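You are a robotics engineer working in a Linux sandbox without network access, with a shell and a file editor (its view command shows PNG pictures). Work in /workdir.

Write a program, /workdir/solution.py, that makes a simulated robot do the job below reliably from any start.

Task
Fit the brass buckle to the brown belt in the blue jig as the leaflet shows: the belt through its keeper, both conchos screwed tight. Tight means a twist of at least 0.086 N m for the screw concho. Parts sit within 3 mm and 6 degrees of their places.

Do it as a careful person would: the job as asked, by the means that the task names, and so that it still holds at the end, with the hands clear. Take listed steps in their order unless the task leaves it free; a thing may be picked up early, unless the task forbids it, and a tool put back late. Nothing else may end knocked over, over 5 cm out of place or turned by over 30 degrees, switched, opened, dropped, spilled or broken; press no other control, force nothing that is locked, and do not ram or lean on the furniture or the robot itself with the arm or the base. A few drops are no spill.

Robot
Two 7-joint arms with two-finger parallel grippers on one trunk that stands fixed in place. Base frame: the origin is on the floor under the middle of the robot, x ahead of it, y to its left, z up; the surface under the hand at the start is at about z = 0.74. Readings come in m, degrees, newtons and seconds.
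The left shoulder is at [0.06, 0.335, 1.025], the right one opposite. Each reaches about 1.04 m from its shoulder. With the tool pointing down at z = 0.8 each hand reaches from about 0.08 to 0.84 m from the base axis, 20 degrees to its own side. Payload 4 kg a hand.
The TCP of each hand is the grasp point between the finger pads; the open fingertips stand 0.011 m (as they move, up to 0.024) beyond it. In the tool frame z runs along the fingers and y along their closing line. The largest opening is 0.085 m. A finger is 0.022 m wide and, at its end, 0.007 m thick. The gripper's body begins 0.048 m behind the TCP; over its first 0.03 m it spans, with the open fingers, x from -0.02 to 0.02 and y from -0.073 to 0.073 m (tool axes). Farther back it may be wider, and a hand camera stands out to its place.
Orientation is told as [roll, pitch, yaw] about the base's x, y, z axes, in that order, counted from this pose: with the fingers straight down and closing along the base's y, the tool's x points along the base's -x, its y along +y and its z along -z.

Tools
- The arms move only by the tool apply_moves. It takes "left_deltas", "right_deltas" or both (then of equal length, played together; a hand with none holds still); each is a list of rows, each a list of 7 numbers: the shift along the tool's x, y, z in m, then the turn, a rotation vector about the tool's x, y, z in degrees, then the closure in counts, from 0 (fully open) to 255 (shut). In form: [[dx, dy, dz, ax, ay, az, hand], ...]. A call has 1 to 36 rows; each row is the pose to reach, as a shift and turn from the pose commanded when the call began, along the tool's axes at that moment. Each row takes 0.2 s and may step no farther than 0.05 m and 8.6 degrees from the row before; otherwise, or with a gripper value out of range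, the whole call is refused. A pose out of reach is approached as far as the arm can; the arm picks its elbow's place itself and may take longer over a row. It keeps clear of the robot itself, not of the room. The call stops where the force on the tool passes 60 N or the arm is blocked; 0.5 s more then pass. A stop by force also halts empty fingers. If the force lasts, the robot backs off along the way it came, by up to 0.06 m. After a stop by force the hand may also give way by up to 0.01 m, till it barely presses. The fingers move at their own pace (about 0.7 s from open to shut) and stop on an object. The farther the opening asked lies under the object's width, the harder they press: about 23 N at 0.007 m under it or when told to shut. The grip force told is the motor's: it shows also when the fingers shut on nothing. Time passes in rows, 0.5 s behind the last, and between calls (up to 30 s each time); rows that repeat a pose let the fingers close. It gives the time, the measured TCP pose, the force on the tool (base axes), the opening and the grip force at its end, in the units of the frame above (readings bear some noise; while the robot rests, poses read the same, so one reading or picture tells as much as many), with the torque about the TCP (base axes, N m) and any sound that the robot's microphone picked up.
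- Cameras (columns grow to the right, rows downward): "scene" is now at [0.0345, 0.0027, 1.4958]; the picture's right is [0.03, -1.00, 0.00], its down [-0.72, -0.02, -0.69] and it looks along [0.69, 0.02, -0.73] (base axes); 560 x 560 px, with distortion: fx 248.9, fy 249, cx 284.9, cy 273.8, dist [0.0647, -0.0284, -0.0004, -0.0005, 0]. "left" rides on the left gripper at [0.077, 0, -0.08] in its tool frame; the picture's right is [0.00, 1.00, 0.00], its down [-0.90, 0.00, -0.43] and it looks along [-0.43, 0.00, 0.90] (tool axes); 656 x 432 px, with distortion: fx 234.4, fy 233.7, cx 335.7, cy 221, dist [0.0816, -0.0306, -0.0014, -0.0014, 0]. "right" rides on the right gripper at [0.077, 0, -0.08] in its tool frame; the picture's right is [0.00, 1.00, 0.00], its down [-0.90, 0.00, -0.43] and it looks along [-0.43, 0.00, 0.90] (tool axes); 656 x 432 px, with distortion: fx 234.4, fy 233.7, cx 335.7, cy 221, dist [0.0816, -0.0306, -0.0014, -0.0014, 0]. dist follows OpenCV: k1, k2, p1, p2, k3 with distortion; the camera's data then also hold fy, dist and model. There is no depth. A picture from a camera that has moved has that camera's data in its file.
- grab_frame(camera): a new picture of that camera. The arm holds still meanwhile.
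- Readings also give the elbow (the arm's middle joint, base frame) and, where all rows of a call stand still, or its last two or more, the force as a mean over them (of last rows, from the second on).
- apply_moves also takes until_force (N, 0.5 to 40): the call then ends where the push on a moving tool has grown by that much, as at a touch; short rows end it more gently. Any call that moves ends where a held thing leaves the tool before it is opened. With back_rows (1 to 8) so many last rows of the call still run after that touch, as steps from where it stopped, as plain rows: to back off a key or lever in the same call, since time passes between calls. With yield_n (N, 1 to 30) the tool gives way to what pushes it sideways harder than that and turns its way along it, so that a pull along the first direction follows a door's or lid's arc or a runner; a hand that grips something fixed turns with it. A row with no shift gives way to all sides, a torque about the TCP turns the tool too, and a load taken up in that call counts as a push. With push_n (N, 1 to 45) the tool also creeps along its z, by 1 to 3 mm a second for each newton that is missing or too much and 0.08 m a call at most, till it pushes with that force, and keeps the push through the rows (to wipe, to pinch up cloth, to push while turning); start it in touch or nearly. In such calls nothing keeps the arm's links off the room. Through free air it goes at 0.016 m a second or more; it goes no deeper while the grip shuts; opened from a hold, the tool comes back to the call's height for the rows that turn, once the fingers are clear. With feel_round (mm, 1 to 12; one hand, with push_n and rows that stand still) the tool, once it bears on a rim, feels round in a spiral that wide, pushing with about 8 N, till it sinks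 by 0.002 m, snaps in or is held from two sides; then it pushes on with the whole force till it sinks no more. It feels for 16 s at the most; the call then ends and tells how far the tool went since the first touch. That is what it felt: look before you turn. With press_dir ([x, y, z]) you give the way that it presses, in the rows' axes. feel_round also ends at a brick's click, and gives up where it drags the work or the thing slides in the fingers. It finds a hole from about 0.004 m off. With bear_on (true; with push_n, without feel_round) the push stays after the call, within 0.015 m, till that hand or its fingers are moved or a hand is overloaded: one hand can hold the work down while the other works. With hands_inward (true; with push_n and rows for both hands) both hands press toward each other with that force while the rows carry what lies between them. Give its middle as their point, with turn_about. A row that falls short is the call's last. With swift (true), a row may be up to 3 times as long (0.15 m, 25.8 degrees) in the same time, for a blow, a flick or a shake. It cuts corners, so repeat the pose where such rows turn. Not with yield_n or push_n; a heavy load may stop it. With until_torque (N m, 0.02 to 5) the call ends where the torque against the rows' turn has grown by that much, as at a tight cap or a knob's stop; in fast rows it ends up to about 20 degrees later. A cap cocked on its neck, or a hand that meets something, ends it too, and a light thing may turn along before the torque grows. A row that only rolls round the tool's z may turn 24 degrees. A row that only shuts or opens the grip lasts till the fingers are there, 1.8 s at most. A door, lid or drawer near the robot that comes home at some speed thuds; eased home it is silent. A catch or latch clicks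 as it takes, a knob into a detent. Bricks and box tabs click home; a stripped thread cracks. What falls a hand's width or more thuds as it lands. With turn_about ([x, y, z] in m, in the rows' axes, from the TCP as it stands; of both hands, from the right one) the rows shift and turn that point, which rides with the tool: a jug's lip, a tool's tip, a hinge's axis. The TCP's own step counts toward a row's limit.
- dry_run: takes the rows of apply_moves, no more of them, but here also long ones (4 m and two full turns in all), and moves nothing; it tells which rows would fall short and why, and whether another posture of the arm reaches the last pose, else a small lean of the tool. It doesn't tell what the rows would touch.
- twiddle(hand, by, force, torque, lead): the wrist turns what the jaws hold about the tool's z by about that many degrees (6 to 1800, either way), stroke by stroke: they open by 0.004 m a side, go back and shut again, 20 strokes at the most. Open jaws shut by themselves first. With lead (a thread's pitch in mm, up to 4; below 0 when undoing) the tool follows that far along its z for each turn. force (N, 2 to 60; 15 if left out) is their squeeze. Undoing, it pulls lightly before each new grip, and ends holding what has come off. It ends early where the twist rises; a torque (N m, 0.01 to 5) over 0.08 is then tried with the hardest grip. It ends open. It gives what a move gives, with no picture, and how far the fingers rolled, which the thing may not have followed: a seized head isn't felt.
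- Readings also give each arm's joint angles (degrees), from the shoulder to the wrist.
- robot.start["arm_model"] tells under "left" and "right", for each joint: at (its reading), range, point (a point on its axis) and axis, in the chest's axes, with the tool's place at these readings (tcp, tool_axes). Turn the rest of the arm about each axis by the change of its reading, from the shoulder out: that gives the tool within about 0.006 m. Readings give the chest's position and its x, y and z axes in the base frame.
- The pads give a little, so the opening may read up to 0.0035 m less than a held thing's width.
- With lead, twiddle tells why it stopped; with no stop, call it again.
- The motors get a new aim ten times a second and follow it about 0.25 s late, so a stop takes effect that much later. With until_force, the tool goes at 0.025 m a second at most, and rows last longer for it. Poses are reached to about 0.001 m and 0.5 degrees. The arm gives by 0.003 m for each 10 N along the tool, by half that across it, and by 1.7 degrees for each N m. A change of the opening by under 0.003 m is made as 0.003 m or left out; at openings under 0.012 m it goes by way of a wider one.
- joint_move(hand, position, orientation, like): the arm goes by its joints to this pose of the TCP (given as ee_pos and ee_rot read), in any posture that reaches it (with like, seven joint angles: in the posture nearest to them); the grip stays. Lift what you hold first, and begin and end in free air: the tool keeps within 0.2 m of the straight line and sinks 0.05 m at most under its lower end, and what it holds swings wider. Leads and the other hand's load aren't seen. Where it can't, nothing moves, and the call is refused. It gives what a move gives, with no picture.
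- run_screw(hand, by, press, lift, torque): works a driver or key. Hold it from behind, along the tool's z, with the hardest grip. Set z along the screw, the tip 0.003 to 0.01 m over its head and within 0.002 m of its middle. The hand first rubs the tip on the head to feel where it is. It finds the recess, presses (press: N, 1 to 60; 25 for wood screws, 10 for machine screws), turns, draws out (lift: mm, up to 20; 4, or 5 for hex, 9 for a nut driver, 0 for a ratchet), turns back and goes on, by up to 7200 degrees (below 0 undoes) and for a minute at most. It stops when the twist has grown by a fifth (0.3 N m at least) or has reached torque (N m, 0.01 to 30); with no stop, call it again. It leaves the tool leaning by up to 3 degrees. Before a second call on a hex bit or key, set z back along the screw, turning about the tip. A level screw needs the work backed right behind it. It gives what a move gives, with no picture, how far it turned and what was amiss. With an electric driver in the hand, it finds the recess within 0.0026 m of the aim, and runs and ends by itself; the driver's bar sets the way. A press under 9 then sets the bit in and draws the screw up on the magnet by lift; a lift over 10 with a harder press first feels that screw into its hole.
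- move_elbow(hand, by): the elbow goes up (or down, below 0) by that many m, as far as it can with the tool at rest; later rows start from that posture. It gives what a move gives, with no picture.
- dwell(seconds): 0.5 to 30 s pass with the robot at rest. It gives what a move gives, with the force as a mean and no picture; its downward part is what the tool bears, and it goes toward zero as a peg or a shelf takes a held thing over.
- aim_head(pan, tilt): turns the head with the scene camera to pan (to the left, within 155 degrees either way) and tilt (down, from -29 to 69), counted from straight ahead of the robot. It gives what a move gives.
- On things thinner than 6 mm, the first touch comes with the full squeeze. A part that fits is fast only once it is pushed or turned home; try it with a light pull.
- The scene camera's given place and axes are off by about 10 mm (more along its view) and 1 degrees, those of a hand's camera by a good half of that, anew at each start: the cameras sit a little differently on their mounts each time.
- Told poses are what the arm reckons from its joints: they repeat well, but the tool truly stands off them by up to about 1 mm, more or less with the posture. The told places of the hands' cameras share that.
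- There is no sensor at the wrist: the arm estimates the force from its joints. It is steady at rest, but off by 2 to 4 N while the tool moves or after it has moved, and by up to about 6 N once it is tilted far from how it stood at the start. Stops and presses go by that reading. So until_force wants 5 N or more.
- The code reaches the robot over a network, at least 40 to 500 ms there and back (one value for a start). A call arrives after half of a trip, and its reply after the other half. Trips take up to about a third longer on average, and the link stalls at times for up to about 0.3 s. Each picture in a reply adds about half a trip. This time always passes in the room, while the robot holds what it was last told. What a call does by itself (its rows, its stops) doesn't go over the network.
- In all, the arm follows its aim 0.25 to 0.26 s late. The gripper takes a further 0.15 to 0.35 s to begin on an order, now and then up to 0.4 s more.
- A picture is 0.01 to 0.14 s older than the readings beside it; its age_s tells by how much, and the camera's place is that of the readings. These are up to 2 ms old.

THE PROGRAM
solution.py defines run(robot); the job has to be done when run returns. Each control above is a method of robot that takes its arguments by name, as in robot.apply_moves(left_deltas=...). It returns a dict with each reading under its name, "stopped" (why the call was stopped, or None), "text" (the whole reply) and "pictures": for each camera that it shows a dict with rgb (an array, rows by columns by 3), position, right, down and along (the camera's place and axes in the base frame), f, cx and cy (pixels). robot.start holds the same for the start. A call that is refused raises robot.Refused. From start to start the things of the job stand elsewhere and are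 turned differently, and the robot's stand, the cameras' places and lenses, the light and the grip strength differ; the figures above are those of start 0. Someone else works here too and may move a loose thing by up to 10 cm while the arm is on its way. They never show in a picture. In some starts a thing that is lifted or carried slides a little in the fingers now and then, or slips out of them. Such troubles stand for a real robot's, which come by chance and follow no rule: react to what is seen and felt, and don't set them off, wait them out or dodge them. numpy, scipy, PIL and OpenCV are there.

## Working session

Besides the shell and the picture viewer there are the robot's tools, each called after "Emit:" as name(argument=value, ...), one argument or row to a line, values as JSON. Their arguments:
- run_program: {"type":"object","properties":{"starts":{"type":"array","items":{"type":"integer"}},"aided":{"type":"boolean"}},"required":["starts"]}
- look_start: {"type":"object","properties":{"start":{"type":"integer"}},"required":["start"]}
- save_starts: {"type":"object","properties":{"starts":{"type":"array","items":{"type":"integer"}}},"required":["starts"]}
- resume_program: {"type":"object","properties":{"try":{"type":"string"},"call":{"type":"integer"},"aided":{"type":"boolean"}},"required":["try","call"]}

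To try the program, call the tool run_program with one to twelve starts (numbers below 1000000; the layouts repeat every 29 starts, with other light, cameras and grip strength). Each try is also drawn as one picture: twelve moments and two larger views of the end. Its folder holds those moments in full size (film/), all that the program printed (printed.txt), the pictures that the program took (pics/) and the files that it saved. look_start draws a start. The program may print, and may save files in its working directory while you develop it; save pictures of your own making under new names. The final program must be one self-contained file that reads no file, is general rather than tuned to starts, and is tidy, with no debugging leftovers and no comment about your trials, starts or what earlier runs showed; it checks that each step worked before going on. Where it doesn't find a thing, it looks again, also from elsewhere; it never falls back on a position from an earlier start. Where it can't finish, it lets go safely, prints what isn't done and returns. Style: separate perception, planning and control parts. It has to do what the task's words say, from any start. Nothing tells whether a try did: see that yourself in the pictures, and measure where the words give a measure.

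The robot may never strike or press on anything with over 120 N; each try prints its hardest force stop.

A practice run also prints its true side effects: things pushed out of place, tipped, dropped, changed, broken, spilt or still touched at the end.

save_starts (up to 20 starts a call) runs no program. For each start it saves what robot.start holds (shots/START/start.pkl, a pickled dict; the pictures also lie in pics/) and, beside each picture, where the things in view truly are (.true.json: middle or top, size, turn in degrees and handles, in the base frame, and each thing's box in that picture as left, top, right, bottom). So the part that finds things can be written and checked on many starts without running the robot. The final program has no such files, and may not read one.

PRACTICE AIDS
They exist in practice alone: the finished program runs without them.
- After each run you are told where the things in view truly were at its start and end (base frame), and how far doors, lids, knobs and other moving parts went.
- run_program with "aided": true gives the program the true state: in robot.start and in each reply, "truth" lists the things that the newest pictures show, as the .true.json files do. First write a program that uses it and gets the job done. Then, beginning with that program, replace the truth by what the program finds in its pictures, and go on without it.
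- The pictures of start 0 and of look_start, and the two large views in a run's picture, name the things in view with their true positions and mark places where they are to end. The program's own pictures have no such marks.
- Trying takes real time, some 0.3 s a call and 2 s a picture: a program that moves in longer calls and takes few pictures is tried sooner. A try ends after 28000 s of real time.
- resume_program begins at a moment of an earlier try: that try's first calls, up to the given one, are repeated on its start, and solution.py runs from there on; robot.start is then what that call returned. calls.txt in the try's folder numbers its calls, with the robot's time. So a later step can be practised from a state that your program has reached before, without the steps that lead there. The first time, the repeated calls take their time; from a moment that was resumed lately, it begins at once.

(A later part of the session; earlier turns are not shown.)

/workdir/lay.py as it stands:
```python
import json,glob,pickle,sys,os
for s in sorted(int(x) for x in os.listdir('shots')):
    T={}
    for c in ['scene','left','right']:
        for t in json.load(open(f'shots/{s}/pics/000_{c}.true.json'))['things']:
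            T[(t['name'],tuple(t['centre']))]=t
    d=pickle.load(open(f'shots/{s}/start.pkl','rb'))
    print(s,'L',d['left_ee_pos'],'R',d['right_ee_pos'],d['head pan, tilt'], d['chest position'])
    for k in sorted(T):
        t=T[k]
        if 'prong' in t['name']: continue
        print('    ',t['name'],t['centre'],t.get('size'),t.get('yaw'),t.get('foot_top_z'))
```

```bash
cd /workdir; cat off.py t.py mkx.sh lib1.py; python3 lay.py
```

```text
"offline helpers"
import pickle,glob,sys
exec(open('/workdir/src/a_geom.py').read()); exec(open('/workdir/src/b_models.py').read()); exec(open('/workdir/src/c_view.py').read()); exec(open('/workdir/src/d_find.py').read()); RUBBER=DARK
from mont import mont
def load(f):
    d=pickle.load(open(f,'rb')); v=View(d['pic']); v.state=d['state']; v.hand=d.get('hand','right'); v.name=f; return v
def overlay(v,bodies,others=(),scale=3,pad=15,gain=1.4,allp=True,edges=None):
    im=np.clip(cv2.resize(v.rgb,None,fx=scale,fy=scale,interpolation=cv2.INTER_CUBIC)*gain,0,255).astype(np.uint8)[:,:,::-1].copy()
    P=[]
    for b in bodies:
        idx,px,ac,st=clear_edges(v,b,[o for o in [*bodies,*others] if o is not b],margin=0.35 if allp else 2.2)
        P.append(px)
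        for p in px: cv2.circle(im,tuple(np.round(((p+0.5)*scale-0.5)*16).astype(int)),12,(0,0,255),-1,cv2.LINE_AA,4)
    P=np.vstack(P)
    if len(P)==0 or pad is None: return im
    lo=np.maximum((P.min(0)-pad)*scale,0).astype(int); hi=((P.max(0)+pad)*scale).astype(int)
    return im[lo[1]:hi[1],lo[0]:hi[0]]
def bundle(views,make,params,free,poses,mounts,extra=lambda v:[],reaches=(6,4,3,2,2,1.5,1.5),arm=(0.4e-3,0.1),fixmount=False,deltas=None,pose_sig=None,psig=2.0,margin=2.2):
    "views have .key (mount key) and .pkey (pose key); fits shape params, poses, mounts and per-view deltas"
    for v in views:
        if not hasattr(v,'delta'): v.delta=np.eye(4)
    mk=sorted({v.key for v in views}); pk=sorted({v.pkey for v in views})
    p0=dict(params); poses0=dict(poses)
    n=len(free)+6*(len(mk)+len(pk)+len(views))
    for reach in reaches:
        sh=make(params); L=np.array(sh.links); a,b,s=L[:,0].astype(int),L[:,1].astype(int),L[:,2:]
        D=[]
        for f in free:
            q=dict(params); q[f]+=0.01; c=(np.vstack([p.corners for p in make(q).prisms])-sh.corners)/0.01
            D.append(c[a]*(1-s)+c[b]*s)
        D=np.array(D).reshape(len(free),len(sh.points),3)
        H=np.zeros((n,n));g=np.zeros(n);allr=[]
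        for i,v in enumerate(views):
            v.pose=v.told@v.delta@mounts[v.key]
            body=Body(sh,poses[v.pkey]); e=find_edges(v,body,extra(v),reach,creases=reach<=3,margin=margin)
            T=inverse(v.pose)@body.pose; P=sh.points[e.index]; Pc=apply(T,P); r=e.errors(Pc)
            G=e.planes/np.linalg.norm(Pc,axis=1,keepdims=True); Gb=G@T[:3,:3]
            J=np.zeros((len(r),n))
            J[:,:len(free)]=np.einsum('fnk,nk->nf',D[:,e.index],Gb)
            o=len(free)+6*mk.index(v.key); J[:,o:o+6]=-np.c_[G,np.cross(Pc,G)]
            o=len(free)+6*(len(mk)+pk.index(v.pkey)); J[:,o:o+6]=np.c_[Gb,np.cross(P,Gb)]
            o=len(free)+6*(len(mk)+len(pk)+i); J[:,o:o+6]=-np.c_[G,np.cross(Pc,G)]
            w=e.weights/(1+(r/(0.25*reach))**2)/1.0**2
            H+=J.T@(J*w[:,None]); g+=J.T@(w*r); allr.append(r); v.rms=np.median(np.abs(r)) if len(r) else 9; v.n=(len(r),e.expected)
        sig=[psig]*len(free); x=[params[f]-p0[f] for f in free]
        for k in mk: sig+=([1e-7]*6 if fixmount else [0.006]*3+[0.012]*3); x+=list(to_twist(mounts[k])*(0 if fixmount else 1))
        for k in pk: sig+=list(pose_sig if pose_sig is not None else [0.01,0.01,1e-6,1e-6,1e-6,0.1]); x+=list(to_twist(inverse(poses0[k])@poses[k]))
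        for v in views: sig+=[arm[0]]*3+[np.radians(arm[1])]*3; x+=list(to_twist(v.delta))
        W=1/np.array(sig)**2; dx=-np.linalg.solve(H+np.diag(W),g+W*np.array(x))
        sd=np.sqrt(np.diag(np.linalg.inv(H+np.diag(W))))
        for j,f in enumerate(free): params[f]+=dx[j]
        o=len(free)
        for k in mk: mounts[k]=mounts[k]@from_twist(dx[o:o+6]); o+=6
        for k in pk: poses[k]=poses[k]@from_twist(dx[o:o+6]); o+=6
        for v in views: v.delta=v.delta@from_twist(dx[o:o+6]); o+=6; v.pose=v.told@v.delta@mounts[v.key]
        print(reach,'median',np.median(np.abs(np.concatenate(allr))).round(3),len(np.concatenate(allr)))
    print('  '.join(f'{f}={params[f]:.2f}({sd[j]:.2f})' for j,f in enumerate(free)))
    for k in mk: t=to_twist(mounts[k]); print('mount',k,(t[:3]*1000).round(2),np.degrees(t[3:]).round(3))
    for k in pk: print('pose',k,poses[k][:3,3].round(4),round(heading(poses[k]),2),round(tilt(poses[k]),2))
    return params
CAM_IN_TOOL=pose((0.0768,0,-0.0805),np.c_[[0,1,0],unit(np.array([-0.9022,0,-0.4312])),unit(np.array([-0.4312,0,0.9022]))])
HAND=Shape(UNKNOWN,[Prism([(s*38,14),(s*58,14),(s*85,-50),(s*30,-50)],-22,22,'x') for s in (1,-1)])
def hand(v): return [Body(HAND,v.told@inverse(CAM_IN_TOOL)@inverse(pose()) if not hasattr(v,'tool') else v.tool)]
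from off import *
import json,time
def truth(s):
    T={}
    for c in ['scene','left','right']:
        for t in json.load(open(f'shots/{s}/pics/000_{c}.true.json'))['things']: T[t['name']]=t
    return T
area=lambda p: 0.35<p[0]<0.95 and abs(p[1])<0.7
for s in range(20):
    d=pickle.load(open(f'shots/{s}/start.pkl','rb')); T=truth(s)
    for c in ('scene','left'):
        v=View(d['pictures'][c])
        if c!='scene': v.screens=[Body(hand_shape(85),v.told@inverse(CAM_IN_TOOL))]
        t0=time.time(); out=[]; known=[]
        for name,sh,per,tn in (('jig',JIG,180,None),('belt',BELT,360,'drilled belt strap'),('hold',HOLDER,180,None),('buck',BUCKLE,360,'brass buckle'),('keep',KEEPER,180,'belt keeper')):
            r=search(v,sh,[shift(z=0.74)],per,area,[k for k in known if k.shape.stuff==sh.stuff])
            if not r: out.append(name+' none'); continue
            sc,P=r[0]
            if sc>0.5: known.append(Body(sh,P))
            if tn: e=(P[:2,3]-T[tn]['centre'][:2])*1000; a=(heading(P)-T[tn]['yaw']+per/2)%per-per/2
            else:
                e=(P[:2,3]-[T['screw concho']['centre'][0],0])*1000; e[1]=(e[1]-(10 if name=='hold' else 0)+25)%50-25; a=(heading(P)+180)%180-90
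            out.append(f"{name} {sc:.2f}/{r[1][0] if len(r)>1 else 0:.2f} {e[0]:4.0f} {e[1]:4.0f} {a:3.0f}")
        print(s,c[0],' | '.join(out),f'{time.time()-t0:.1f}s')
cat src/a_geom.py src/c_view.py src/e_arm.py lib1.py body.py > solution.py
import pickle
class XArm:
    def __init__(s,robot,side,st):
        s.r=robot;s.side=side;s.st=st; s.aim=s.pose; s.grip=int(np.clip(round((0.085-s.opening)/0.085*255),0,255))
        if s.get('gripper_force')>3: s.grip=255
    def get(s,k): return s.st['last'][s.side+'_'+k]
    @property
    def pose(s): return pose(s.get('ee_pos'),Rotation.from_euler('xyz',s.get('ee_rot'),degrees=True).as_matrix()@DOWN)
    @property
    def opening(s): return s.get('opening')
    def rows(s,poses,grips=None):
        out=[]
        for k,p in enumerate(poses):
            t=to_twist(inverse(s.aim)@p); out.append([*t[:3],*np.degrees(t[3:]),s.grip if grips is None else grips[k]])
        return out
    def play(s,poses,grips=None,label='',**kw):
        for i in range(0,len(poses),36):
            ch=poses[i:i+36]; old=s.aim
            r=s.st['last']=s.r.apply_moves(**{s.side+'_deltas':s.rows(ch,None if grips is None else grips[i:i+36])},**kw)
            s.aim=ch[-1]
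            if r['stopped']:
                line=[old]+list(ch); best=None
                for a,b in zip(line,line[1:]):
                    d=b[:3,3]-a[:3,3]; t=np.clip((s.pose[:3,3]-a[:3,3])@d/(d@d+1e-12),0,1)
                    c=a@from_twist(t*to_twist(inverse(a)@b)); e=to_twist(inverse(c)@s.pose); e=np.linalg.norm(e[:3])+0.05*np.linalg.norm(e[3:])
                    if best is None or e<best[0]: best=(e,c)
                s.aim=s.pose if 'the measured one' in r['stopped'] or 'the measured one' in r['text'] else best[1]; break
            if 'push_n' in kw or 'yield_n' in kw: s.aim=s.pose
        if grips is not None: s.grip=grips[-1]
        s.say(label,poses[-1]); return r
    def say(s,label,goal=None):
        r=s.st['last']; goal=s.aim if goal is None else goal
        extra=[l for l in r['text'].split('\n') if not l.startswith(('left_','right_','chest','head','clock','left joints','right joints'))]; extra=[e.replace('the force on the tool changed by as much as was asked; the commanded pose now lies on the row\'s line, as far along as the tool got','force') for e in extra]
        print(f"{r['clock']:.0f} {s.side[0]} {label}",(s.pose[:3,3]*1000).round(1).tolist(),s.get('ee_rot'),'err',((s.pose[:3,3]-goal[:3,3])*1000).round(1).tolist(),'F',s.get('ft_force'),'T',s.get('ft_torque'),'o',s.opening,s.get('gripper_force'),*extra)
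    def go(s,goal,stride=0.04,swing=8,hold=1,label='',grip=None,**kw):
        if grip is not None: s.grip=grip
        y0,y1=split_rotation(s.aim[:3,:3])[1],split_rotation(goal[:3,:3])[1]
        j=s.get('joint angles')[6]+wrap(y1-y0)*(1 if s.side=='right' else -1)
        return s.play(path(s.aim,goal,stride,swing,abs(j)>178)+[goal]*hold,label=label,**kw)
    def jaw(s,w,label='jaw'):
        s.grip=255 if w is None else int(np.clip(round((0.085-w)/0.085*255),0,255)); return s.play([s.aim],label=label)
    def snap(s,name):
        r=s.r.grab_frame(camera=s.side); s.st['last']={**s.st['last'],**r}; pic=r['pictures'][s.side]
        pickle.dump(dict(pic=pic,hand=s.side,state={k:v for k,v in r.items() if k!='pictures'}),open(f'snap_{name}.pkl','wb'))
        cv2.imwrite(f'snap_{name}.png',pic['rgb'][:,:,::-1])
    def truth(s,*names):
        for t in s.st['last'].get('truth',[]):
            if any(n==t['name'][-len(n):] for n in names): print('   TRUTH',t['name'],t['centre'],t.get('yaw'),t.get('tilt'),t.get('foot_top_z'))
def arms(robot):
    st={'last':robot.start if 'left_joint angles' in robot.start else robot.dwell(seconds=0.5)}
    return XArm(robot,'left',st),XArm(robot,'right',st)
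def tool(p,yaw=0,pitch=0,roll=0): return pose(p,Rotation.from_euler('xyz',[roll,pitch,yaw],degrees=True).as_matrix()@DOWN)
def grasp(tip,width,yaw,pitch):
    "tool pose with the middle of the fingertips' edge at tip"
    return tool(np.array(tip)*MM,yaw,pitch)@shift(z=-tip_length(width))
def up(T,h): return shift(z=h)@T
0 L [0.4329, 0.1565, 1.0697] R [0.4249, -0.1753, 1.0754] [1.7, 46.5] [0.0, 0.0001, 1.0247]
     belt keeper [0.662, 0.275, 0.747] [0.012, 0.039, 0.015] 11.0 [0.74, 0.754]
     brass buckle [0.561, 0.2, 0.744] [0.136, 0.046, 0.009] -167.0 [0.74, 0.749]
     drilled belt strap [0.511, -0.033, 0.773] [0.199, 0.032, 0.066] -110.0 [0.74, 0.806]
     screw concho [0.705, -0.266, 0.758] [0.022, 0.022, 0.018] -90.0 [0.749, 0.767]
     screw concho [0.705, -0.214, 0.758] [0.022, 0.022, 0.018] -90.0 [0.749, 0.767]
1 L [0.413, 0.2022, 1.0845] R [0.5244, -0.1414, 0.9995] [16.3, 63.0] [0.0001, 0.0, 1.0248]
     belt keeper [0.571, 0.377, 0.747] [0.012, 0.039, 0.015] 123.0 [0.74, 0.754]
     brass buckle [0.51, 0.246, 0.744] [0.136, 0.046, 0.009] 137.0 [0.74, 0.749]
     drilled belt strap [0.487, 0.052, 0.773] [0.199, 0.032, 0.066] -107.0 [0.74, 0.806]
     screw concho [0.655, -0.166, 0.758] [0.022, 0.022, 0.018] -90.0 [0.749, 0.767]
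     screw concho [0.655, -0.114, 0.758] [0.022, 0.022, 0.018] -90.0 [0.749, 0.767]
2 L [0.4705, 0.5685, 1.0504] R [0.4897, -0.3911, 0.9841] [-2.7, 50.2] [-0.0001, -0.0002, 1.0249]
     belt keeper [0.718, 0.087, 0.747] [0.012, 0.039, 0.015] 38.0 [0.74, 0.754]
     brass buckle [0.568, 0.056, 0.744] [0.136, 0.046, 0.009] -41.0 [0.74, 0.749]
     drilled belt strap [0.565, -0.249, 0.773] [0.199, 0.032, 0.066] -111.0 [0.74, 0.806]
     drive punch [0.77, 0.395, 0.782] [0.01, 0.01, 0.072] -90.0 [0.746, 0.818]
     drive punch [0.77, 0.431, 0.782] [0.01, 0.01, 0.072] -90.0 [0.746, 0.818]
     drive punch [0.77, 0.467, 0.782] [0.01, 0.01, 0.072] -90.0 [0.746, 0.818]
     screw concho [0.705, -0.366, 0.758] [0.022, 0.022, 0.018] -90.0 [0.749, 0.767]
     screw concho [0.705, -0.314, 0.758] [0.022, 0.022, 0.018] -90.0 [0.749, 0.767]
     stop pin [0.68, 0.445, 0.761] [0.016, 0.016, 0.028] -90.0 [0.747, 0.775]
     thumb nut [0.605, 0.375, 0.747] [0.026, 0.026, 0.014] -90.0 [0.74, 0.754]
     thumb nut [0.605, 0.45, 0.747] [0.026, 0.026, 0.014] -90.0 [0.74, 0.754]
3 L [0.5167, 0.169, 1.0369] R [0.4713, -0.2706, 1.0112] [4.3, 60.4] [0.0, -0.0001, 1.0247]
     belt keeper [0.583, 0.129, 0.747] [0.012, 0.039, 0.015] 67.0 [0.74, 0.754]
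     brass buckle [0.788, 0.283, 0.744] [0.136, 0.046, 0.009] -172.0 [0.74, 0.749]
     drilled belt strap [0.561, -0.13, 0.773] [0.199, 0.032, 0.066] -124.0 [0.74, 0.806]
     drive punch [0.77, 0.423, 0.782] [0.01, 0.01, 0.072] -90.0 [0.746, 0.818]
     screw concho [0.705, -0.266, 0.758] [0.022, 0.022, 0.018] -90.0 [0.749, 0.767]
     screw concho [0.705, -0.214, 0.758] [0.022, 0.022, 0.018] -90.0 [0.749, 0.767]
     thumb nut [0.605, 0.475, 0.747] [0.026, 0.026, 0.014] -90.0 [0.74, 0.754]
4 L [0.5362, 0.0894, 0.9852] R [0.4685, -0.2764, 1.0278] [-5.4, 51.7] [-0.0002, 0.0, 1.0247]
     belt keeper [0.79, -0.019, 0.747] [0.012, 0.039, 0.015] -94.0 [0.74, 0.754]
     brass buckle [0.537, 0.115, 0.744] [0.136, 0.046, 0.009] -80.0 [0.74, 0.749]
     drilled belt strap [0.547, -0.123, 0.773] [0.199, 0.032, 0.066] -123.0 [0.74, 0.806]
     screw concho [0.705, -0.266, 0.758] [0.022, 0.022, 0.018] -90.0 [0.749, 0.767]
     screw concho [0.705, -0.214, 0.758] [0.022, 0.022, 0.018] -90.0 [0.749, 0.767]
5 L [0.5021, 0.2069, 1.0023] R [0.5024, -0.2078, 1.0438] [11.6, 46.7] [-0.0001, -0.0001, 1.0248]
     belt keeper [0.592, 0.013, 0.747] [0.012, 0.039, 0.015] -21.0 [0.74, 0.754]
     brass buckle [0.642, 0.261, 0.744] [0.136, 0.046, 0.009] -13.0 [0.74, 0.749]
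     drilled belt strap [0.606, -0.135, 0.773] [0.199, 0.032, 0.066] -88.0 [0.74, 0.806]
     drive punch [0.77, 0.473, 0.782] [0.01, 0.01, 0.072] -90.0 [0.746, 0.818]
     screw concho [0.705, -0.216, 0.758] [0.022, 0.022, 0.018] -90.0 [0.749, 0.767]
     screw concho [0.705, -0.164, 0.758] [0.022, 0.022, 0.018] -90.0 [0.749, 0.767]
     thumb nut [0.605, 0.525, 0.747] [0.026, 0.026, 0.014] -90.0 [0.74, 0.754]
6 L [0.4736, 0.266, 1.0635] R [0.5221, -0.1506, 0.987] [3.5, 42.9] [0.0, -0.0001, 1.0248]
     belt keeper [0.714, 0.263, 0.747] [0.012, 0.039, 0.015] 82.0 [0.74, 0.754]
     brass buckle [0.582, 0.287, 0.744] [0.136, 0.046, 0.009] -28.0 [0.74, 0.749]
     drilled belt strap [0.637, 0.077, 0.773] [0.199, 0.032, 0.066] -73.0 [0.74, 0.806]
     screw concho [0.755, -0.216, 0.758] [0.022, 0.022, 0.018] -90.0 [0.749, 0.767]
     screw concho [0.755, -0.164, 0.758] [0.022, 0.022, 0.018] -90.0 [0.749, 0.767]
     thumb nut [0.655, 0.525, 0.747] [0.026, 0.026, 0.014] -90.0 [0.74, 0.754]
7 L [0.5005, 0.2124, 1.0073] R [0.4315, -0.1593, 1.0896] [-4.7, 51.6] [-0.0001, 0.0, 1.0248]
     belt keeper [0.675, 0.296, 0.747] [0.012, 0.039, 0.015] 88.0 [0.74, 0.754]
     brass buckle [0.556, 0.232, 0.744] [0.136, 0.046, 0.009] 147.0 [0.74, 0.749]
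     drilled belt strap [0.564, -0.014, 0.773] [0.199, 0.032, 0.066] -81.0 [0.74, 0.806]
     drive punch [0.77, 0.473, 0.782] [0.01, 0.01, 0.072] -90.0 [0.746, 0.818]
     screw concho [0.705, -0.216, 0.758] [0.022, 0.022, 0.018] -90.0 [0.749, 0.767]
     screw concho [0.705, -0.164, 0.758] [0.022, 0.022, 0.018] -90.0 [0.749, 0.767]
     thumb nut [0.605, 0.525, 0.747] [0.026, 0.026, 0.014] -90.0 [0.74, 0.754]
8 L [0.4564, 0.2947, 1.0443] R [0.5289, -0.1237, 1.0043] [6.5, 56.0] [0.0001, -0.0001, 1.0247]
     belt keeper [0.614, 0.373, 0.747] [0.012, 0.039, 0.015] -28.0 [0.74, 0.754]
     brass buckle [0.538, 0.258, 0.744] [0.136, 0.046, 0.009] -36.0 [0.74, 0.749]
     drilled belt strap [0.549, 0.074, 0.773] [0.199, 0.032, 0.066] -78.0 [0.74, 0.806]
     screw concho [0.705, -0.166, 0.758] [0.022, 0.022, 0.018] -90.0 [0.749, 0.767]
     screw concho [0.705, -0.114, 0.758] [0.022, 0.022, 0.018] -90.0 [0.749, 0.767]
     thumb nut [0.605, 0.575, 0.747] [0.026, 0.026, 0.014] -90.0 [0.74, 0.754]
9 L [0.4786, 0.2579, 0.9933] R [0.4919, -0.2316, 0.9963] [9.6, 62.6] [-0.0, 0.0, 1.0249]
     belt keeper [0.521, 0.167, 0.747] [0.012, 0.039, 0.015] 173.0 [0.74, 0.754]
     brass buckle [0.56, 0.357, 0.744] [0.136, 0.046, 0.009] -178.0 [0.74, 0.749]
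     drilled belt strap [0.504, -0.01, 0.773] [0.199, 0.032, 0.066] -96.0 [0.74, 0.806]
     screw concho [0.705, -0.216, 0.758] [0.022, 0.022, 0.018] -90.0 [0.749, 0.767]
     screw concho [0.705, -0.164, 0.758] [0.022, 0.022, 0.018] -90.0 [0.749, 0.767]
     thumb nut [0.605, 0.525, 0.747] [0.026, 0.026, 0.014] -90.0 [0.74, 0.754]
     thumb nut [0.605, 0.6, 0.747] [0.026, 0.026, 0.014] -90.0 [0.74, 0.754]
10 L [0.4658, 0.5766, 1.0217] R [0.4229, -0.3412, 1.087] [-2.5, 57.8] [-0.0, 0.0001, 1.025]
     belt keeper [0.612, 0.014, 0.747] [0.012, 0.039, 0.015] -146.0 [0.74, 0.754]
     brass buckle [0.609, 0.159, 0.744] [0.136, 0.046, 0.009] -104.0 [0.74, 0.749]
     drilled belt strap [0.581, -0.188, 0.773] [0.199, 0.032, 0.066] -71.0 [0.74, 0.806]
     drive punch [0.77, 0.359, 0.782] [0.01, 0.01, 0.072] -90.0 [0.746, 0.818]
     drive punch [0.77, 0.395, 0.782] [0.01, 0.01, 0.072] -90.0 [0.746, 0.818]
     drive punch [0.77, 0.431, 0.782] [0.01, 0.01, 0.072] -90.0 [0.746, 0.818]
     drive punch [0.77, 0.467, 0.782] [0.01, 0.01, 0.072] -90.0 [0.746, 0.818]
     screw concho [0.705, -0.366, 0.758] [0.022, 0.022, 0.018] -90.0 [0.749, 0.767]
     screw concho [0.705, -0.314, 0.758] [0.022, 0.022, 0.018] -90.0 [0.749, 0.767]
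     stop pin [0.68, 0.445, 0.761] [0.016, 0.016, 0.028] -90.0 [0.747, 0.775]
     thumb nut [0.605, 0.375, 0.747] [0.026, 0.026, 0.014] -90.0 [0.74, 0.754]
     thumb nut [0.605, 0.45, 0.747] [0.026, 0.026, 0.014] -90.0 [0.74, 0.754]
11 L [0.451, 0.0881, 1.0681] R [0.4701, -0.273, 1.0449] [-14.0, 45.8] [-0.0001, -0.0001, 1.0248]
     belt keeper [0.513, -0.071, 0.747] [0.012, 0.039, 0.015] -24.0 [0.74, 0.754]
     brass buckle [0.581, 0.131, 0.744] [0.136, 0.046, 0.009] 86.0 [0.74, 0.749]
     drilled belt strap [0.619, -0.145, 0.773] [0.199, 0.032, 0.066] -86.0 [0.74, 0.806]
     screw concho [0.705, -0.316, 0.758] [0.022, 0.022, 0.018] -90.0 [0.749, 0.767]
     screw concho [0.705, -0.264, 0.758] [0.022, 0.022, 0.018] -90.0 [0.749, 0.767]
12 L [0.496, 0.2225, 1.0508] R [0.5025, -0.2076, 1.0461] [5.8, 41.7] [-0.0, 0.0002, 1.0247]
     belt keeper [0.771, 0.191, 0.747] [0.012, 0.039, 0.015] -144.0 [0.74, 0.754]
     brass buckle [0.685, 0.352, 0.744] [0.136, 0.046, 0.009] 61.0 [0.74, 0.749]
     drilled belt strap [0.526, 0.019, 0.773] [0.199, 0.032, 0.066] -67.0 [0.74, 0.806]
     screw concho [0.705, -0.216, 0.758] [0.022, 0.022, 0.018] -90.0 [0.749, 0.767]
     screw concho [0.705, -0.164, 0.758] [0.022, 0.022, 0.018] -90.0 [0.749, 0.767]
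     thumb nut [0.605, 0.525, 0.747] [0.026, 0.026, 0.014] -90.0 [0.74, 0.754]
13 L [0.5286, 0.3374, 1.0167] R [0.5216, -0.1511, 0.9985] [15.7, 51.2] [0.0001, -0.0, 1.0248]
     belt keeper [0.744, 0.378, 0.747] [0.012, 0.039, 0.015] -11.0 [0.74, 0.754]
     brass buckle [0.632, 0.353, 0.744] [0.136, 0.046, 0.009] -14.0 [0.74, 0.749]
     drilled belt strap [0.515, 0.06, 0.773] [0.199, 0.032, 0.066] -100.0 [0.74, 0.806]
     drive punch [0.77, 0.523, 0.782] [0.01, 0.01, 0.072] -90.0 [0.746, 0.818]
     drive punch [0.77, 0.559, 0.782] [0.01, 0.01, 0.072] -90.0 [0.746, 0.818]
     drive punch [0.77, 0.595, 0.782] [0.01, 0.01, 0.072] -90.0 [0.746, 0.818]
     drive punch [0.77, 0.631, 0.782] [0.01, 0.01, 0.072] -90.0 [0.746, 0.818]
     screw concho [0.705, -0.166, 0.758] [0.022, 0.022, 0.018] -90.0 [0.749, 0.767]
     screw concho [0.705, -0.114, 0.758] [0.022, 0.022, 0.018] -90.0 [0.749, 0.767]
     stop pin [0.68, 0.645, 0.761] [0.016, 0.016, 0.028] -90.0 [0.747, 0.775]
     thumb nut [0.605, 0.575, 0.747] [0.026, 0.026, 0.014] -90.0 [0.74, 0.754]
     thumb nut [0.605, 0.65, 0.747] [0.026, 0.026, 0.014] -90.0 [0.74, 0.754]
14 L [0.4471, 0.1075, 1.048] R [0.5222, -0.3472, 1.0163] [-10.2, 51.7] [0.0001, -0.0001, 1.0247]
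     belt keeper [0.615, 0.188, 0.747] [0.012, 0.039, 0.015] 64.0 [0.74, 0.754]
     brass buckle [0.51, 0.078, 0.744] [0.136, 0.046, 0.009] -25.0 [0.74, 0.749]
     drilled belt strap [0.551, -0.211, 0.773] [0.199, 0.032, 0.066] -102.0 [0.74, 0.806]
     screw concho [0.655, -0.316, 0.758] [0.022, 0.022, 0.018] -90.0 [0.749, 0.767]
     screw concho [0.655, -0.264, 0.758] [0.022, 0.022, 0.018] -90.0 [0.749, 0.767]
15 L [0.415, 0.1979, 1.0846] R [0.4185, -0.1916, 1.0844] [5.0, 44.7] [-0.0, 0.0, 1.0249]
     belt keeper [0.668, 0.001, 0.747] [0.012, 0.039, 0.015] -2.0 [0.74, 0.754]
     brass buckle [0.628, 0.256, 0.744] [0.136, 0.046, 0.009] -1.0 [0.74, 0.749]
     drilled belt strap [0.56, 0.018, 0.773] [0.199, 0.032, 0.066] -84.0 [0.74, 0.806]
     screw concho [0.755, -0.216, 0.758] [0.022, 0.022, 0.018] -90.0 [0.749, 0.767]
     screw concho [0.755, -0.164, 0.758] [0.022, 0.022, 0.018] -90.0 [0.749, 0.767]
16 L [0.4714, 0.2703, 1.0251] R [0.4307, -0.1606, 1.0769] [6.7, 51.6] [-0.0001, 0.0, 1.0248]
     belt keeper [0.737, 0.253, 0.747] [0.012, 0.039, 0.015] 3.0 [0.74, 0.754]
     brass buckle [0.668, 0.402, 0.744] [0.136, 0.046, 0.009] 62.0 [0.74, 0.749]
     drilled belt strap [0.588, 0.023, 0.773] [0.199, 0.032, 0.066] -112.0 [0.74, 0.806]
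     drive punch [0.77, 0.473, 0.782] [0.01, 0.01, 0.072] -90.0 [0.746, 0.818]
     screw concho [0.705, -0.216, 0.758] [0.022, 0.022, 0.018] -90.0 [0.749, 0.767]
     screw concho [0.705, -0.164, 0.758] [0.022, 0.022, 0.018] -90.0 [0.749, 0.767]
     thumb nut [0.605, 0.525, 0.747] [0.026, 0.026, 0.014] -90.0 [0.74, 0.754]
17 L [0.5058, 0.1984, 1.0548] R [0.4854, -0.2445, 1.0633] [9.1, 39.6] [-0.0001, 0.0, 1.025]
     belt keeper [0.636, 0.286, 0.747] [0.012, 0.039, 0.015] -98.0 [0.74, 0.754]
     brass buckle [0.56, 0.117, 0.744] [0.136, 0.046, 0.009] 130.0 [0.74, 0.749]
     drilled belt strap [0.558, -0.137, 0.773] [0.199, 0.032, 0.066] -98.0 [0.74, 0.806]
     drive punch [0.77, 0.423, 0.782] [0.01, 0.01, 0.072] -90.0 [0.746, 0.818]
     screw concho [0.705, -0.266, 0.758] [0.022, 0.022, 0.018] -90.0 [0.749, 0.767]
     screw concho [0.705, -0.214, 0.758] [0.022, 0.022, 0.018] -90.0 [0.749, 0.767]
     thumb nut [0.605, 0.475, 0.747] [0.026, 0.026, 0.014] -90.0 [0.74, 0.754]
18 L [0.4403, 0.1316, 1.0497] R [0.461, -0.288, 1.0177] [-4.3, 53.9] [-0.0, -0.0002, 1.0248]
     belt keeper [0.644, 0.064, 0.747] [0.012, 0.039, 0.015] 139.0 [0.74, 0.754]
     brass buckle [0.655, 0.195, 0.744] [0.136, 0.046, 0.009] 122.0 [0.74, 0.749]
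     drilled belt strap [0.563, -0.091, 0.773] [0.199, 0.032, 0.066] -96.0 [0.74, 0.806]
     screw concho [0.755, -0.316, 0.758] [0.022, 0.022, 0.018] -90.0 [0.749, 0.767]
     screw concho [0.755, -0.264, 0.758] [0.022, 0.022, 0.018] -90.0 [0.749, 0.767]
19 L [0.519, 0.1631, 1.0222] R [0.4861, -0.244, 1.0026] [8.1, 48.7] [0.0, 0.0002, 1.0248]
     belt keeper [0.569, 0.106, 0.747] [0.012, 0.039, 0.015] -12.0 [0.74, 0.754]
     brass buckle [0.69, 0.305, 0.744] [0.136, 0.046, 0.009] 77.0 [0.74, 0.749]
     drilled belt strap [0.602, -0.083, 0.773] [0.199, 0.032, 0.066] -97.0 [0.74, 0.806]
     screw concho [0.755, -0.266, 0.758] [0.022, 0.022, 0.018] -90.0 [0.749, 0.767]
     screw concho [0.755, -0.214, 0.758] [0.022, 0.022, 0.018] -90.0 [0.749, 0.767]
     thumb nut [0.655, 0.475, 0.747] [0.026, 0.026, 0.014] -90.0 [0.74, 0.754]
```

View /workdir/start0/pics/000_scene.png

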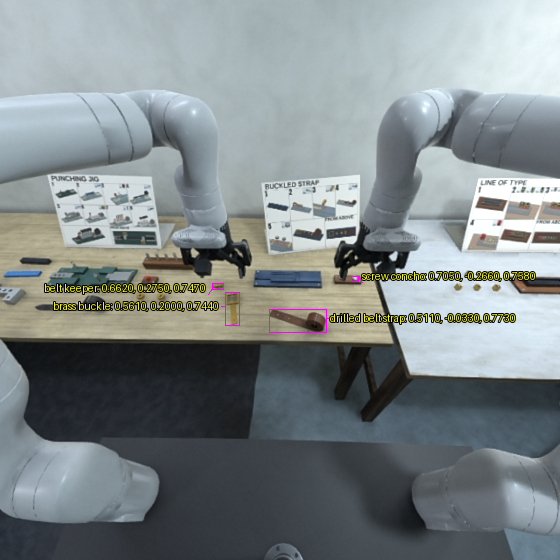

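```bash
cd /workdir; for r in runs/*; do echo $r $(ls $r | grep pkl | sed 's/snap_//;s/.pkl//' | tr '\n' ' '); done; cat body.py; cat mont.py; cat runs/007_start0/printed.txt | cut -c1-260 | head -60
```

```text
runs/002_start1
runs/003_start0 belt buckle con jig0 jig1 keeper leaf0 leaf1
runs/004_start0 b00 b01 b02 b03 b04 j00 j01 j02 j03 j04 j05 j06 j07 j08 j09 j10 j11 j12 j13 j14 j15 j16 j17 j18 j19 j20 j21 j22 j23 j24 j25 j26 j27 j28 k00 k01 k02 k03 k04 k05 k06
runs/005_start1 b00 b01 b02 b03 b04 b05 b06 j00 j01 j02 j03 j04 j05 j06 j07 j08 j09 j10 j11 j12 j13 j14 j15 j16 j17 j18 k00 k01 k02 k03 k04 k05 u00 u01 u02 u03 u04 u05
runs/006_start0 touch85
runs/007_start0 b0 b1 b2 b3 b4 b5 b6 k0 k1 k2 k3 k4 k5 k6 touch22 touch46 touch85
runs/008_start0 c0 c1 c2 c3 c3l c4 c4l c5 c5l s0 s1 s2 s3 s4 s4l s5 s5l s6 s7 s7l s8 s8l
runs/009_start0 h0 h1 h2 h3 h4 h5 h6 h7
runs/010_start0 c0 c1 c2 c3 c3l c4 c4l c5 c5l t0l t1l t2l t3l t4l t5l t6l t7l
runs/011_start0 c0 c1 c2 c3 c4 c5 t0 t1 t2 t3 t4 t5 t6 t7
runs/012_start0 a b c
runs/013_start0 b
runs/014_start0 b c1 c3 c4 c5
def run(robot):
    L,R=arms(robot)
    def yaw():
        R.snap('b'); print('    ',[ (t['centre'],t['yaw'],t['tilt'],t['foot_top_z']) for t in R.st['last']['truth'] if 'concho' in t['name'] and t['centre'][1]>0.02])
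    LEAN=22
    def G(z): # lower pad corner 5 mm beyond the axis, at height z
        return tool(np.array([0,0,z])*MM,0,LEAN)@shift(x=0.011)@shift(z=-tip_length(0.022))
    def at(x,y,z,a): return shift(x,y,0.74)@turn('z',a)@shift(0.0045)@G(z)
    R.grip=140
    R.go(up(shift(-0.03)@R.aim,0.1))
    P=at(0.7047,-0.266,16.8,-170)
    R.go(up(P,0.11)); R.go(up(P,0.02)); R.go(P,stride=0.005); R.jaw(None); R.snap('c1')
    R.go(up(P,0.02),stride=0.004); R.truth('concho'); R.go(up(P,0.11))
    A0,A1=-110,-190
    H=lambda z,a: at(0.7045,0.0422,z,a)
    R.go(H(110,A0)); R.go(H(45,A0),stride=0.015); R.snap('c3'); R.truth('concho')
    R.go(H(38,A0),stride=0.004); R.snap('c4'); yaw()
    R.go(H(28,A0),stride=0.001,until_force=5); R.snap('c5'); yaw()
    z=31.5
    for k in range(20):
        n=10; dz=0.8*80/360
        R.play([H(max(z-dz*i/n,28.8),A0+(A1-A0)*i/n) for i in range(1,n+1)],label='turn'); z=max(z-dz,28.8)
        if k<3 or k>14: yaw()
        R.jaw(0.032)
        R.play([H(z,A1+(A0-A1)*i/n) for i in range(1,n+1)],label='back')
        if k<3: yaw()
        if k<19: R.jaw(None)
    R.play([H(z,A0+(-145-A0)*i/5) for i in range(1,6)],label='mid')
    for tq in (0.12,0.12):
        R.st['last']=robot.twiddle(hand='right',by=20,force=15,torque=tq,lead=0.8); R.aim=R.pose; R.say(f'tw {tq}'); yaw()
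    R.truth('concho','strap','buckle')
import sys,cv2,numpy as np
def mont(files,cols,out,scale=1.0,crop=None):
    ims=[]
    for f in files:
        im=cv2.imread(f) if isinstance(f,str) else f
        if crop: im=im[crop[1]:crop[3],crop[0]:crop[2]]
        ims.append(cv2.resize(im,None,fx=scale,fy=scale,interpolation=cv2.INTER_CUBIC if scale>1 else cv2.INTER_AREA))
    h=max(i.shape[0] for i in ims);w=max(i.shape[1] for i in ims)
    rows=(len(ims)+cols-1)//cols
    M=np.zeros((rows*h,cols*w,3),np.uint8)
    for k,i in enumerate(ims):
        M[(k//cols)*h:(k//cols)*h+i.shape[0],(k%cols)*w:(k%cols)*w+i.shape[1]]=i
    cv2.imwrite(out,M)
if __name__=='__main__':
    mont(sys.argv[4:],int(sys.argv[2]),sys.argv[1],float(sys.argv[3]))
2 r  [500.0, -350.6, 999.6] [0.1, 0.2, -40.0] err [0.0, -0.6, -0.4] F [1.4, 0.7, 1.1] T [-0.08, 0.18, -0.16] o 0.0852 0.0
5 l  [599.8, 360.2, 799.9] [0.2, 0.1, 60.1] err [-0.2, 0.2, -0.1] F [0.3, 1.4, -0.1] T [-0.06, 0.22, -0.16] o 0.0852 0.0
6 l jaw [600.0, 359.8, 800.5] [0.1, 0.0, 60.0] err [0.0, -0.2, 0.5] F [0.1, 1.4, 0.0] T [-0.04, 0.18, -0.15] o 0.0852 0.0
7 l  [599.7, 359.3, 755.6] [0.1, 0.0, 60.0] err [-0.3, -0.7, 0.6] F [0.8, 0.8, -0.2] T [0.12, 0.25, 0.02] o 0.0852 0.0
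10 l touch 0.0110 [600.5, 359.7, 750.8] [0.0, 0.0, 60.0] err [0.5, -0.3, 7.8] F [0.0, 0.1, 0.9] T [0.2, 0.11, 0.14] o 0.0852 0.0 stopped in row 10 (left hand): force
11 l  [600.6, 360.2, 790.0] [0.0, 0.0, 60.0] err [0.6, 0.2, 0.0] F [0.6, -0.4, -0.4] T [0.11, 0.07, -0.09] o 0.0852 0.1
12 l jaw [600.6, 360.1, 789.8] [0.0, 0.0, 60.0] err [0.6, 0.1, -0.2] F [0.8, -0.5, -0.2] T [0.11, 0.11, -0.09] o 0.0464 0.1
13 l  [599.8, 360.3, 765.9] [0.1, 0.0, 60.0] err [-0.2, 0.3, 0.0] F [0.8, -0.3, -0.9] T [0.16, 0.24, -0.13] o 0.0464 0.1
16 l touch 0.0219 [600.2, 360.0, 761.6] [0.0, 0.0, 60.0] err [0.2, 0.0, 7.7] F [1.3, -0.1, -0.7] T [0.11, 0.17, -0.13] o 0.0464 0.1 stopped in row 10 (left hand): force
17 l  [600.6, 360.2, 789.7] [0.0, 0.0, 60.0] err [0.6, 0.2, -0.3] F [1.2, -0.6, 0.5] T [-0.01, 0.31, -0.29] o 0.0464 0.1
18 l jaw [599.8, 359.9, 789.7] [0.0, 0.0, 60.0] err [-0.2, -0.1, -0.3] F [1.3, -0.6, 0.6] T [0.02, 0.33, -0.27] o 0.0224 0.0
20 l  [599.9, 360.2, 768.1] [0.1, 0.0, 60.0] err [-0.1, 0.2, -0.2] F [0.6, 0.4, 0.1] T [0.08, -0.04, -0.08] o 0.0224 0.1
22 l touch 0.0243 [600.3, 360.1, 764.1] [0.1, 0.0, 60.0] err [0.3, 0.1, 7.8] F [0.9, 0.4, 1.5] T [0.1, 0.26, -0.08] o 0.0224 0.0 stopped in row 9 (left hand): force
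23 l  [599.8, 360.1, 790.2] [0.0, 0.0, 60.0] err [-0.2, 0.1, 0.2] F [0.8, 0.4, -0.4] T [0.17, 0.21, -0.12] o 0.0224 0.1
26 l  [597.9, 208.5, 824.2] [-0.2, 12.2, 12.8] err [0.3, 0.1, -0.5] F [0.2, -1.2, -1.1] T [0.15, -0.05, -0.12] o 0.0657 0.0
28 l  [597.7, 208.0, 764.0] [-0.2, 12.2, 12.8] err [0.1, -0.4, -0.7] F [0.5, -1.0, 0.9] T [0.03, 0.04, -0.2] o 0.0657 0.0
30 l jaw [597.6, 208.1, 764.2] [-0.2, 12.2, 12.8] err [0.0, -0.3, -0.5] F [-0.4, -0.6, 2.1] T [0.01, -0.06, -0.19] o 0.046 22.3
32 l  [597.7, 208.3, 814.6] [-0.2, 12.2, 12.8] err [0.1, -0.1, -0.1] F [0.5, 0.2, -1.2] T [0.15, 0.13, -0.17] o 0.046 23.0
   TRUTH brass buckle [0.561, 0.2, 0.795] -167.0 0 [0.79, 0.799]
35 l  [705.2, 87.7, 813.7] [-0.2, 12.2, 89.9] err [0.2, -0.8, 0.0] F [-0.8, 0.3, -0.7] T [0.3, -0.07, -0.07] o 0.046 23.0
   TRUTH brass buckle [0.704, 0.051, 0.794] -90.0 0 [0.79, 0.799]
37 l  [705.5, 88.9, 791.5] [-0.1, 12.2, 89.9] err [0.5, 0.4, -0.2] F [-0.6, 0.7, -2.0] T [0.01, -0.15, -0.07] o 0.046 22.6
   TRUTH brass buckle [0.704, 0.052, 0.772] -90.0 0 [0.767, 0.776]
40 l down [705.7, 88.6, 784.3] [-0.1, 12.2, 89.9] err [0.7, 0.1, 6.6] F [0.2, 0.4, 0.5] T [0.11, -0.04, -0.18] o 0.046 22.3 stopped in row 13 (left hand): force
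   TRUTH brass buckle [0.705, 0.051, 0.765] -90.0 0 [0.76, 0.769]
42 l jaw [705.6, 88.7, 784.3] [-0.1, 12.2, 89.9] err [0.6, 0.2, -0.0] F [-0.1, 0.6, 0.3] T [0.04, -0.03, -0.16] o 0.0564 0.1
44 l  [705.3, 88.7, 823.7] [-0.2, 12.3, 89.9] err [0.3, 0.2, 0.0] F [-0.5, -0.9, 0.7] T [0.27, -0.04, -0.13] o 0.0564 0.0
   TRUTH brass buckle [0.705, 0.051, 0.764] -90.0 0 [0.76, 0.769]
47 l  [664.4, 275.4, 831.3] [0.2, 12.1, 10.9] err [0.7, 0.1, -0.6] F [-0.5, -0.7, 1.1] T [0.17, -0.1, -0.12] o 0.0564 0.0
49 l  [663.8, 275.4, 771.3] [0.2, 12.1, 10.9] err [0.1, 0.1, -0.6] F [0.5, -0.6, 0.3] T [0.25, 0.16, -0.26] o 0.0564 0.1
50 l jaw [663.8, 275.4, 771.7] [0.2, 12.1, 10.9] err [0.1, 0.1, -0.2] F [0.4, -0.6, 0.4] T [0.24, 0.14, -0.25] o 0.0384 23.3
52 l  [663.6, 275.1, 821.8] [0.2, 12.0, 10.9] err [-0.1, -0.2, -0.1] F [-0.6, -0.1, -0.7] T [0.04, 0.03, -0.09] o 0.0384 22.6
   TRUTH belt keeper [0.662, 0.275, 0.797] 11.0 0 [0.79, 0.805]
56 l  [705.7, -37.2, 821.7] [-0.1, 12.1, 89.8] err [0.7, -0.5, 0.8] F [1.0, 1.4, 0.3] T [0.06, 0.07, -0.11] o 0.0384 23.0
   TRUTH belt keeper [0.705, -0.039, 0.797] 90.0 0 [0.79, 0.805]
58 l  [705.4, -36.7, 799.9] [0.0, 12.0, 89.7] err [0.4, 0.0, 0.0] F [-0.7, 0.8, -0.7] T [0.07, -0.17, -0.25] o 0.0384 22.6
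   TRUTH belt keeper [0.705, -0.038, 0.775] 90.0 0 [0.768, 0.783]
61 l down [705.7, -36.8, 793.2] [0.0, 12.0, 89.7] err [0.7, -0.1, 8.3] F [-0.2, 1.7, 1.4] T [-0.01, -0.03, -0.05] o 0.0384 22.7 stopped in row 12 (left hand): force
   TRUTH belt keeper [0.705, -0.038, 0.769] 90.0 0 [0.761, 0.776]
62 l jaw [705.7, -36.8, 793.1] [0.0, 12.0, 89.7] err [0.7, -0.1, -0.1] F [-0.1, 1.6, 0.7] T [-0.01, -0.05, -0.06] o 0.0488 0.1
64 l  [705.4, -37.0, 830.7] [0.0, 12.0, 89.7] err [0.4, -0.3, -0.2] F [0.4, -0.5, 0.1] T [0.13, -0.02, -0.18] o 0.0488 0.1
   TRUTH brass buckle [0.705, 0.051, 0.764] -90.0 0 [0.76, 0.769]
   TRUTH belt keeper [0.705, -0.038, 0.769] 90.0 0 [0.761, 0.776]
```

```bash
cd /workdir; python3 mont.py v/m.png 3 0.8 runs/007_start0/snap_{b0,b2,b4,k0,k2,k4}.png runs/008_start0/snap_{s0,s2,s4,s7,c0,c3}.png; cat runs/008_start0/printed.txt | cut -c1-230 | head -50
```

```text
67 l  [629.6, 60.0, 870.7] [-0.2, -20.0, 60.3] err [-0.4, 0.0, 0.7] F [0.8, 0.1, 0.8] T [0.08, 0.25, -0.15] o 0.0488 0.0
70 r  [484.6, -101.4, 882.9] [-0.1, 34.7, -110.2] err [-0.1, 0.4, -0.5] F [1.8, 0.1, 0.1] T [-0.02, 0.12, 0.07] o 0.062 0.1
73 r  [485.0, -101.7, 783.6] [0.0, 34.8, -110.2] err [0.3, 0.1, 0.2] F [2.6, 1.7, 1.5] T [-0.24, 0.3, 0.05] o 0.0624 0.0
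75 r jaw [485.0, -101.7, 783.6] [0.0, 34.8, -110.2] err [0.3, 0.1, 0.2] F [2.9, 1.5, 1.8] T [-0.23, 0.33, 0.06] o 0.032 22.8
77 r  [484.5, -101.6, 833.7] [0.0, 34.7, -110.2] err [-0.2, 0.2, 0.3] F [1.9, 0.2, -1.0] T [0.06, 0.15, -0.12] o 0.032 22.7
   TRUTH drilled belt strap [0.511, -0.033, 0.823] -110.0 0 [0.79, 0.856]
79 r  [704.8, -224.3, 845.0] [0.0, 30.9, -90.0] err [0.3, -0.2, -0.3] F [2.2, 0.2, 0.2] T [-0.11, 0.24, 0.07] o 0.032 22.8
81 r  [704.3, -220.4, 820.5] [0.1, 30.9, -90.0] err [-0.2, 0.7, -0.3] F [1.6, 0.5, 0.1] T [-0.11, 0.12, 0.07] o 0.032 22.7
   TRUTH drilled belt strap [0.705, -0.148, 0.806] -90.0 4 [0.766, 0.845]
84 r  [704.7, -195.7, 815.0] [0.0, 32.8, -90.1] err [0.2, 0.2, 0.1] F [2.6, 0.9, -0.4] T [-0.15, 0.23, 0.09] o 0.032 23.4
   TRUTH belt keeper [0.705, -0.038, 0.769] 91.0 0 [0.761, 0.776]
   TRUTH drilled belt strap [0.706, -0.123, 0.803] -90.0 2 [0.766, 0.839]
87 r  [704.2, -172.2, 810.4] [-0.1, 34.3, -90.2] err [-0.3, -0.0, 0.0] F [2.0, 0.7, 0.4] T [-0.23, 0.1, 0.09] o 0.032 22.6
   TRUTH belt keeper [0.705, -0.038, 0.769] 91.0 0 [0.761, 0.776]
   TRUTH drilled belt strap [0.705, -0.099, 0.799] -90.0 0 [0.766, 0.833]
91 r  [704.2, -112.5, 809.1] [-0.2, 34.7, -90.1] err [-0.3, -0.1, 0.1] F [1.2, -0.1, 0.0] T [-0.07, -0.03, -0.03] o 0.032 22.7
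   TRUTH belt keeper [0.705, -0.038, 0.769] 91.0 0 [0.761, 0.776]
   TRUTH drilled belt strap [0.705, -0.039, 0.799] -90.0 0 [0.766, 0.832]
95 r  [705.0, -102.4, 807.9] [-0.2, 34.7, -90.1] err [0.5, -5.8, 0.0] F [1.6, -0.2, -0.2] T [-0.14, 0.13, 0.11] o 0.032 22.7 stopped in row 17 (right hand): force
   TRUTH brass buckle [0.705, 0.052, 0.764] -90.0 0 [0.76, 0.769]
   TRUTH belt keeper [0.705, -0.038, 0.769] 91.0 0 [0.761, 0.776]
   TRUTH drilled belt strap [0.706, -0.029, 0.798] -90.0 0 [0.764, 0.831]
96 r jaw [705.1, -102.3, 808.3] [-0.2, 34.7, -90.0] err [0.6, 0.1, 0.0] F [1.9, 0.4, 1.2] T [-0.08, 0.14, 0.07] o 0.0595 0.1
98 r  [706.1, -102.1, 888.5] [-0.1, 34.6, -90.0] err [1.6, 0.3, 0.2] F [1.8, 0.4, 0.8] T [-0.11, 0.15, -0.11] o 0.0595 0.1
   TRUTH brass buckle [0.705, 0.052, 0.764] -90.0 0 [0.76, 0.769]
   TRUTH belt keeper [0.705, -0.038, 0.769] 91.0 0 [0.761, 0.776]
   TRUTH drilled belt strap [0.706, -0.029, 0.797] -90.0 0 [0.764, 0.83]
100 l  [629.2, 139.8, 860.8] [-0.3, -19.9, 60.4] err [-0.8, -0.2, 0.8] F [0.1, 0.3, -0.6] T [-0.12, -0.03, -0.11] o 0.0488 0.0
104 r  [693.0, -216.1, 875.7] [0.1, 19.8, -164.8] err [0.4, 0.6, 0.3] F [-0.4, 0.8, 0.7] T [-0.05, -0.02, -0.08] o 0.0387 0.0
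105 r  [693.4, -216.6, 816.4] [0.1, 19.8, -164.7] err [0.8, 0.1, 1.0] F [-0.1, 0.8, 1.1] T [-0.02, -0.17, -0.22] o 0.0387 0.0
107 r  [693.2, -217.0, 786.0] [0.1, 19.8, -164.7] err [0.6, -0.3, 0.6] F [0.3, 1.8, 1.3] T [-0.2, 0.0, -0.25] o 0.0387 0.0
108 r jaw [693.6, -216.7, 788.8] [0.1, 20.0, -164.7] err [1.0, -0.0, 3.4] F [-0.4, 0.4, 5.0] T [-0.06, 0.0, -0.29] o 0.0 13.5
110 r  [693.4, -217.0, 796.0] [0.1, 19.9, -164.7] err [0.8, -0.3, -9.4] F [0.8, 0.8, 0.1] T [-0.07, 0.06, -0.29] o 0.0 19.2 stopped in row 3 (right hand): the held thing left the tool; the commanded pose is now the measured one
   TRUTH screw concho [0.706, -0.214, 0.758] -90.0 0 [0.749, 0.767]
   TRUTH screw concho [0.705, -0.266, 0.758] -90.0 0 [0.749, 0.767]
111 r  [693.0, -216.6, 875.4] [0.1, 19.8, -164.7] err [0.4, 0.1, 0.0] F [0.7, 1.0, 1.4] T [-0.11, 0.12, -0.18] o 0.0 18.5
114 r  [698.8, 30.4, 874.6] [0.1, 19.8, -114.8] err [-0.5, 0.1, -0.8] F [1.5, 0.7, 1.0] T [-0.1, 0.1, -0.11] o 0.0 18.8
115 r  [699.1, 30.4, 814.9] [0.1, 19.8, -114.9] err [-0.2, 0.1, -0.5] F [1.7, 0.0, 1.5] T [0.0, 0.21, 0.01] o 0.0 18.9
   TRUTH screw concho [0.705, -0.266, 0.758] -90.0 0 [0.749, 0.767]
117 r  [699.1, 29.9, 805.6] [0.1, 19.8, -114.9] err [-0.2, -0.4, -0.8] F [1.5, 1.2, 0.5] T [-0.13, 0.19, -0.08] o 0.0 18.2
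   TRUTH screw concho [0.705, -0.266, 0.758] -90.0 0 [0.749, 0.767]
122 r  [698.8, 30.1, 793.2] [0.1, 19.8, -114.9] err [-0.5, -0.2, 2.8] F [1.4, 0.9, 2.2] T [-0.15, 0.18, -0.01] o 0.0 13.1 stopped in row 18 (right hand): force
   TRUTH brass buckle [0.705, 0.052, 0.764] -90.0 0 [0.76, 0.769]
   TRUTH drilled belt strap [0.706, -0.029, 0.797] -90.0 0 [0.764, 0.83]
   TRUTH screw concho [0.705, -0.266, 0.758] -90.0 0 [0.749, 0.767]
```

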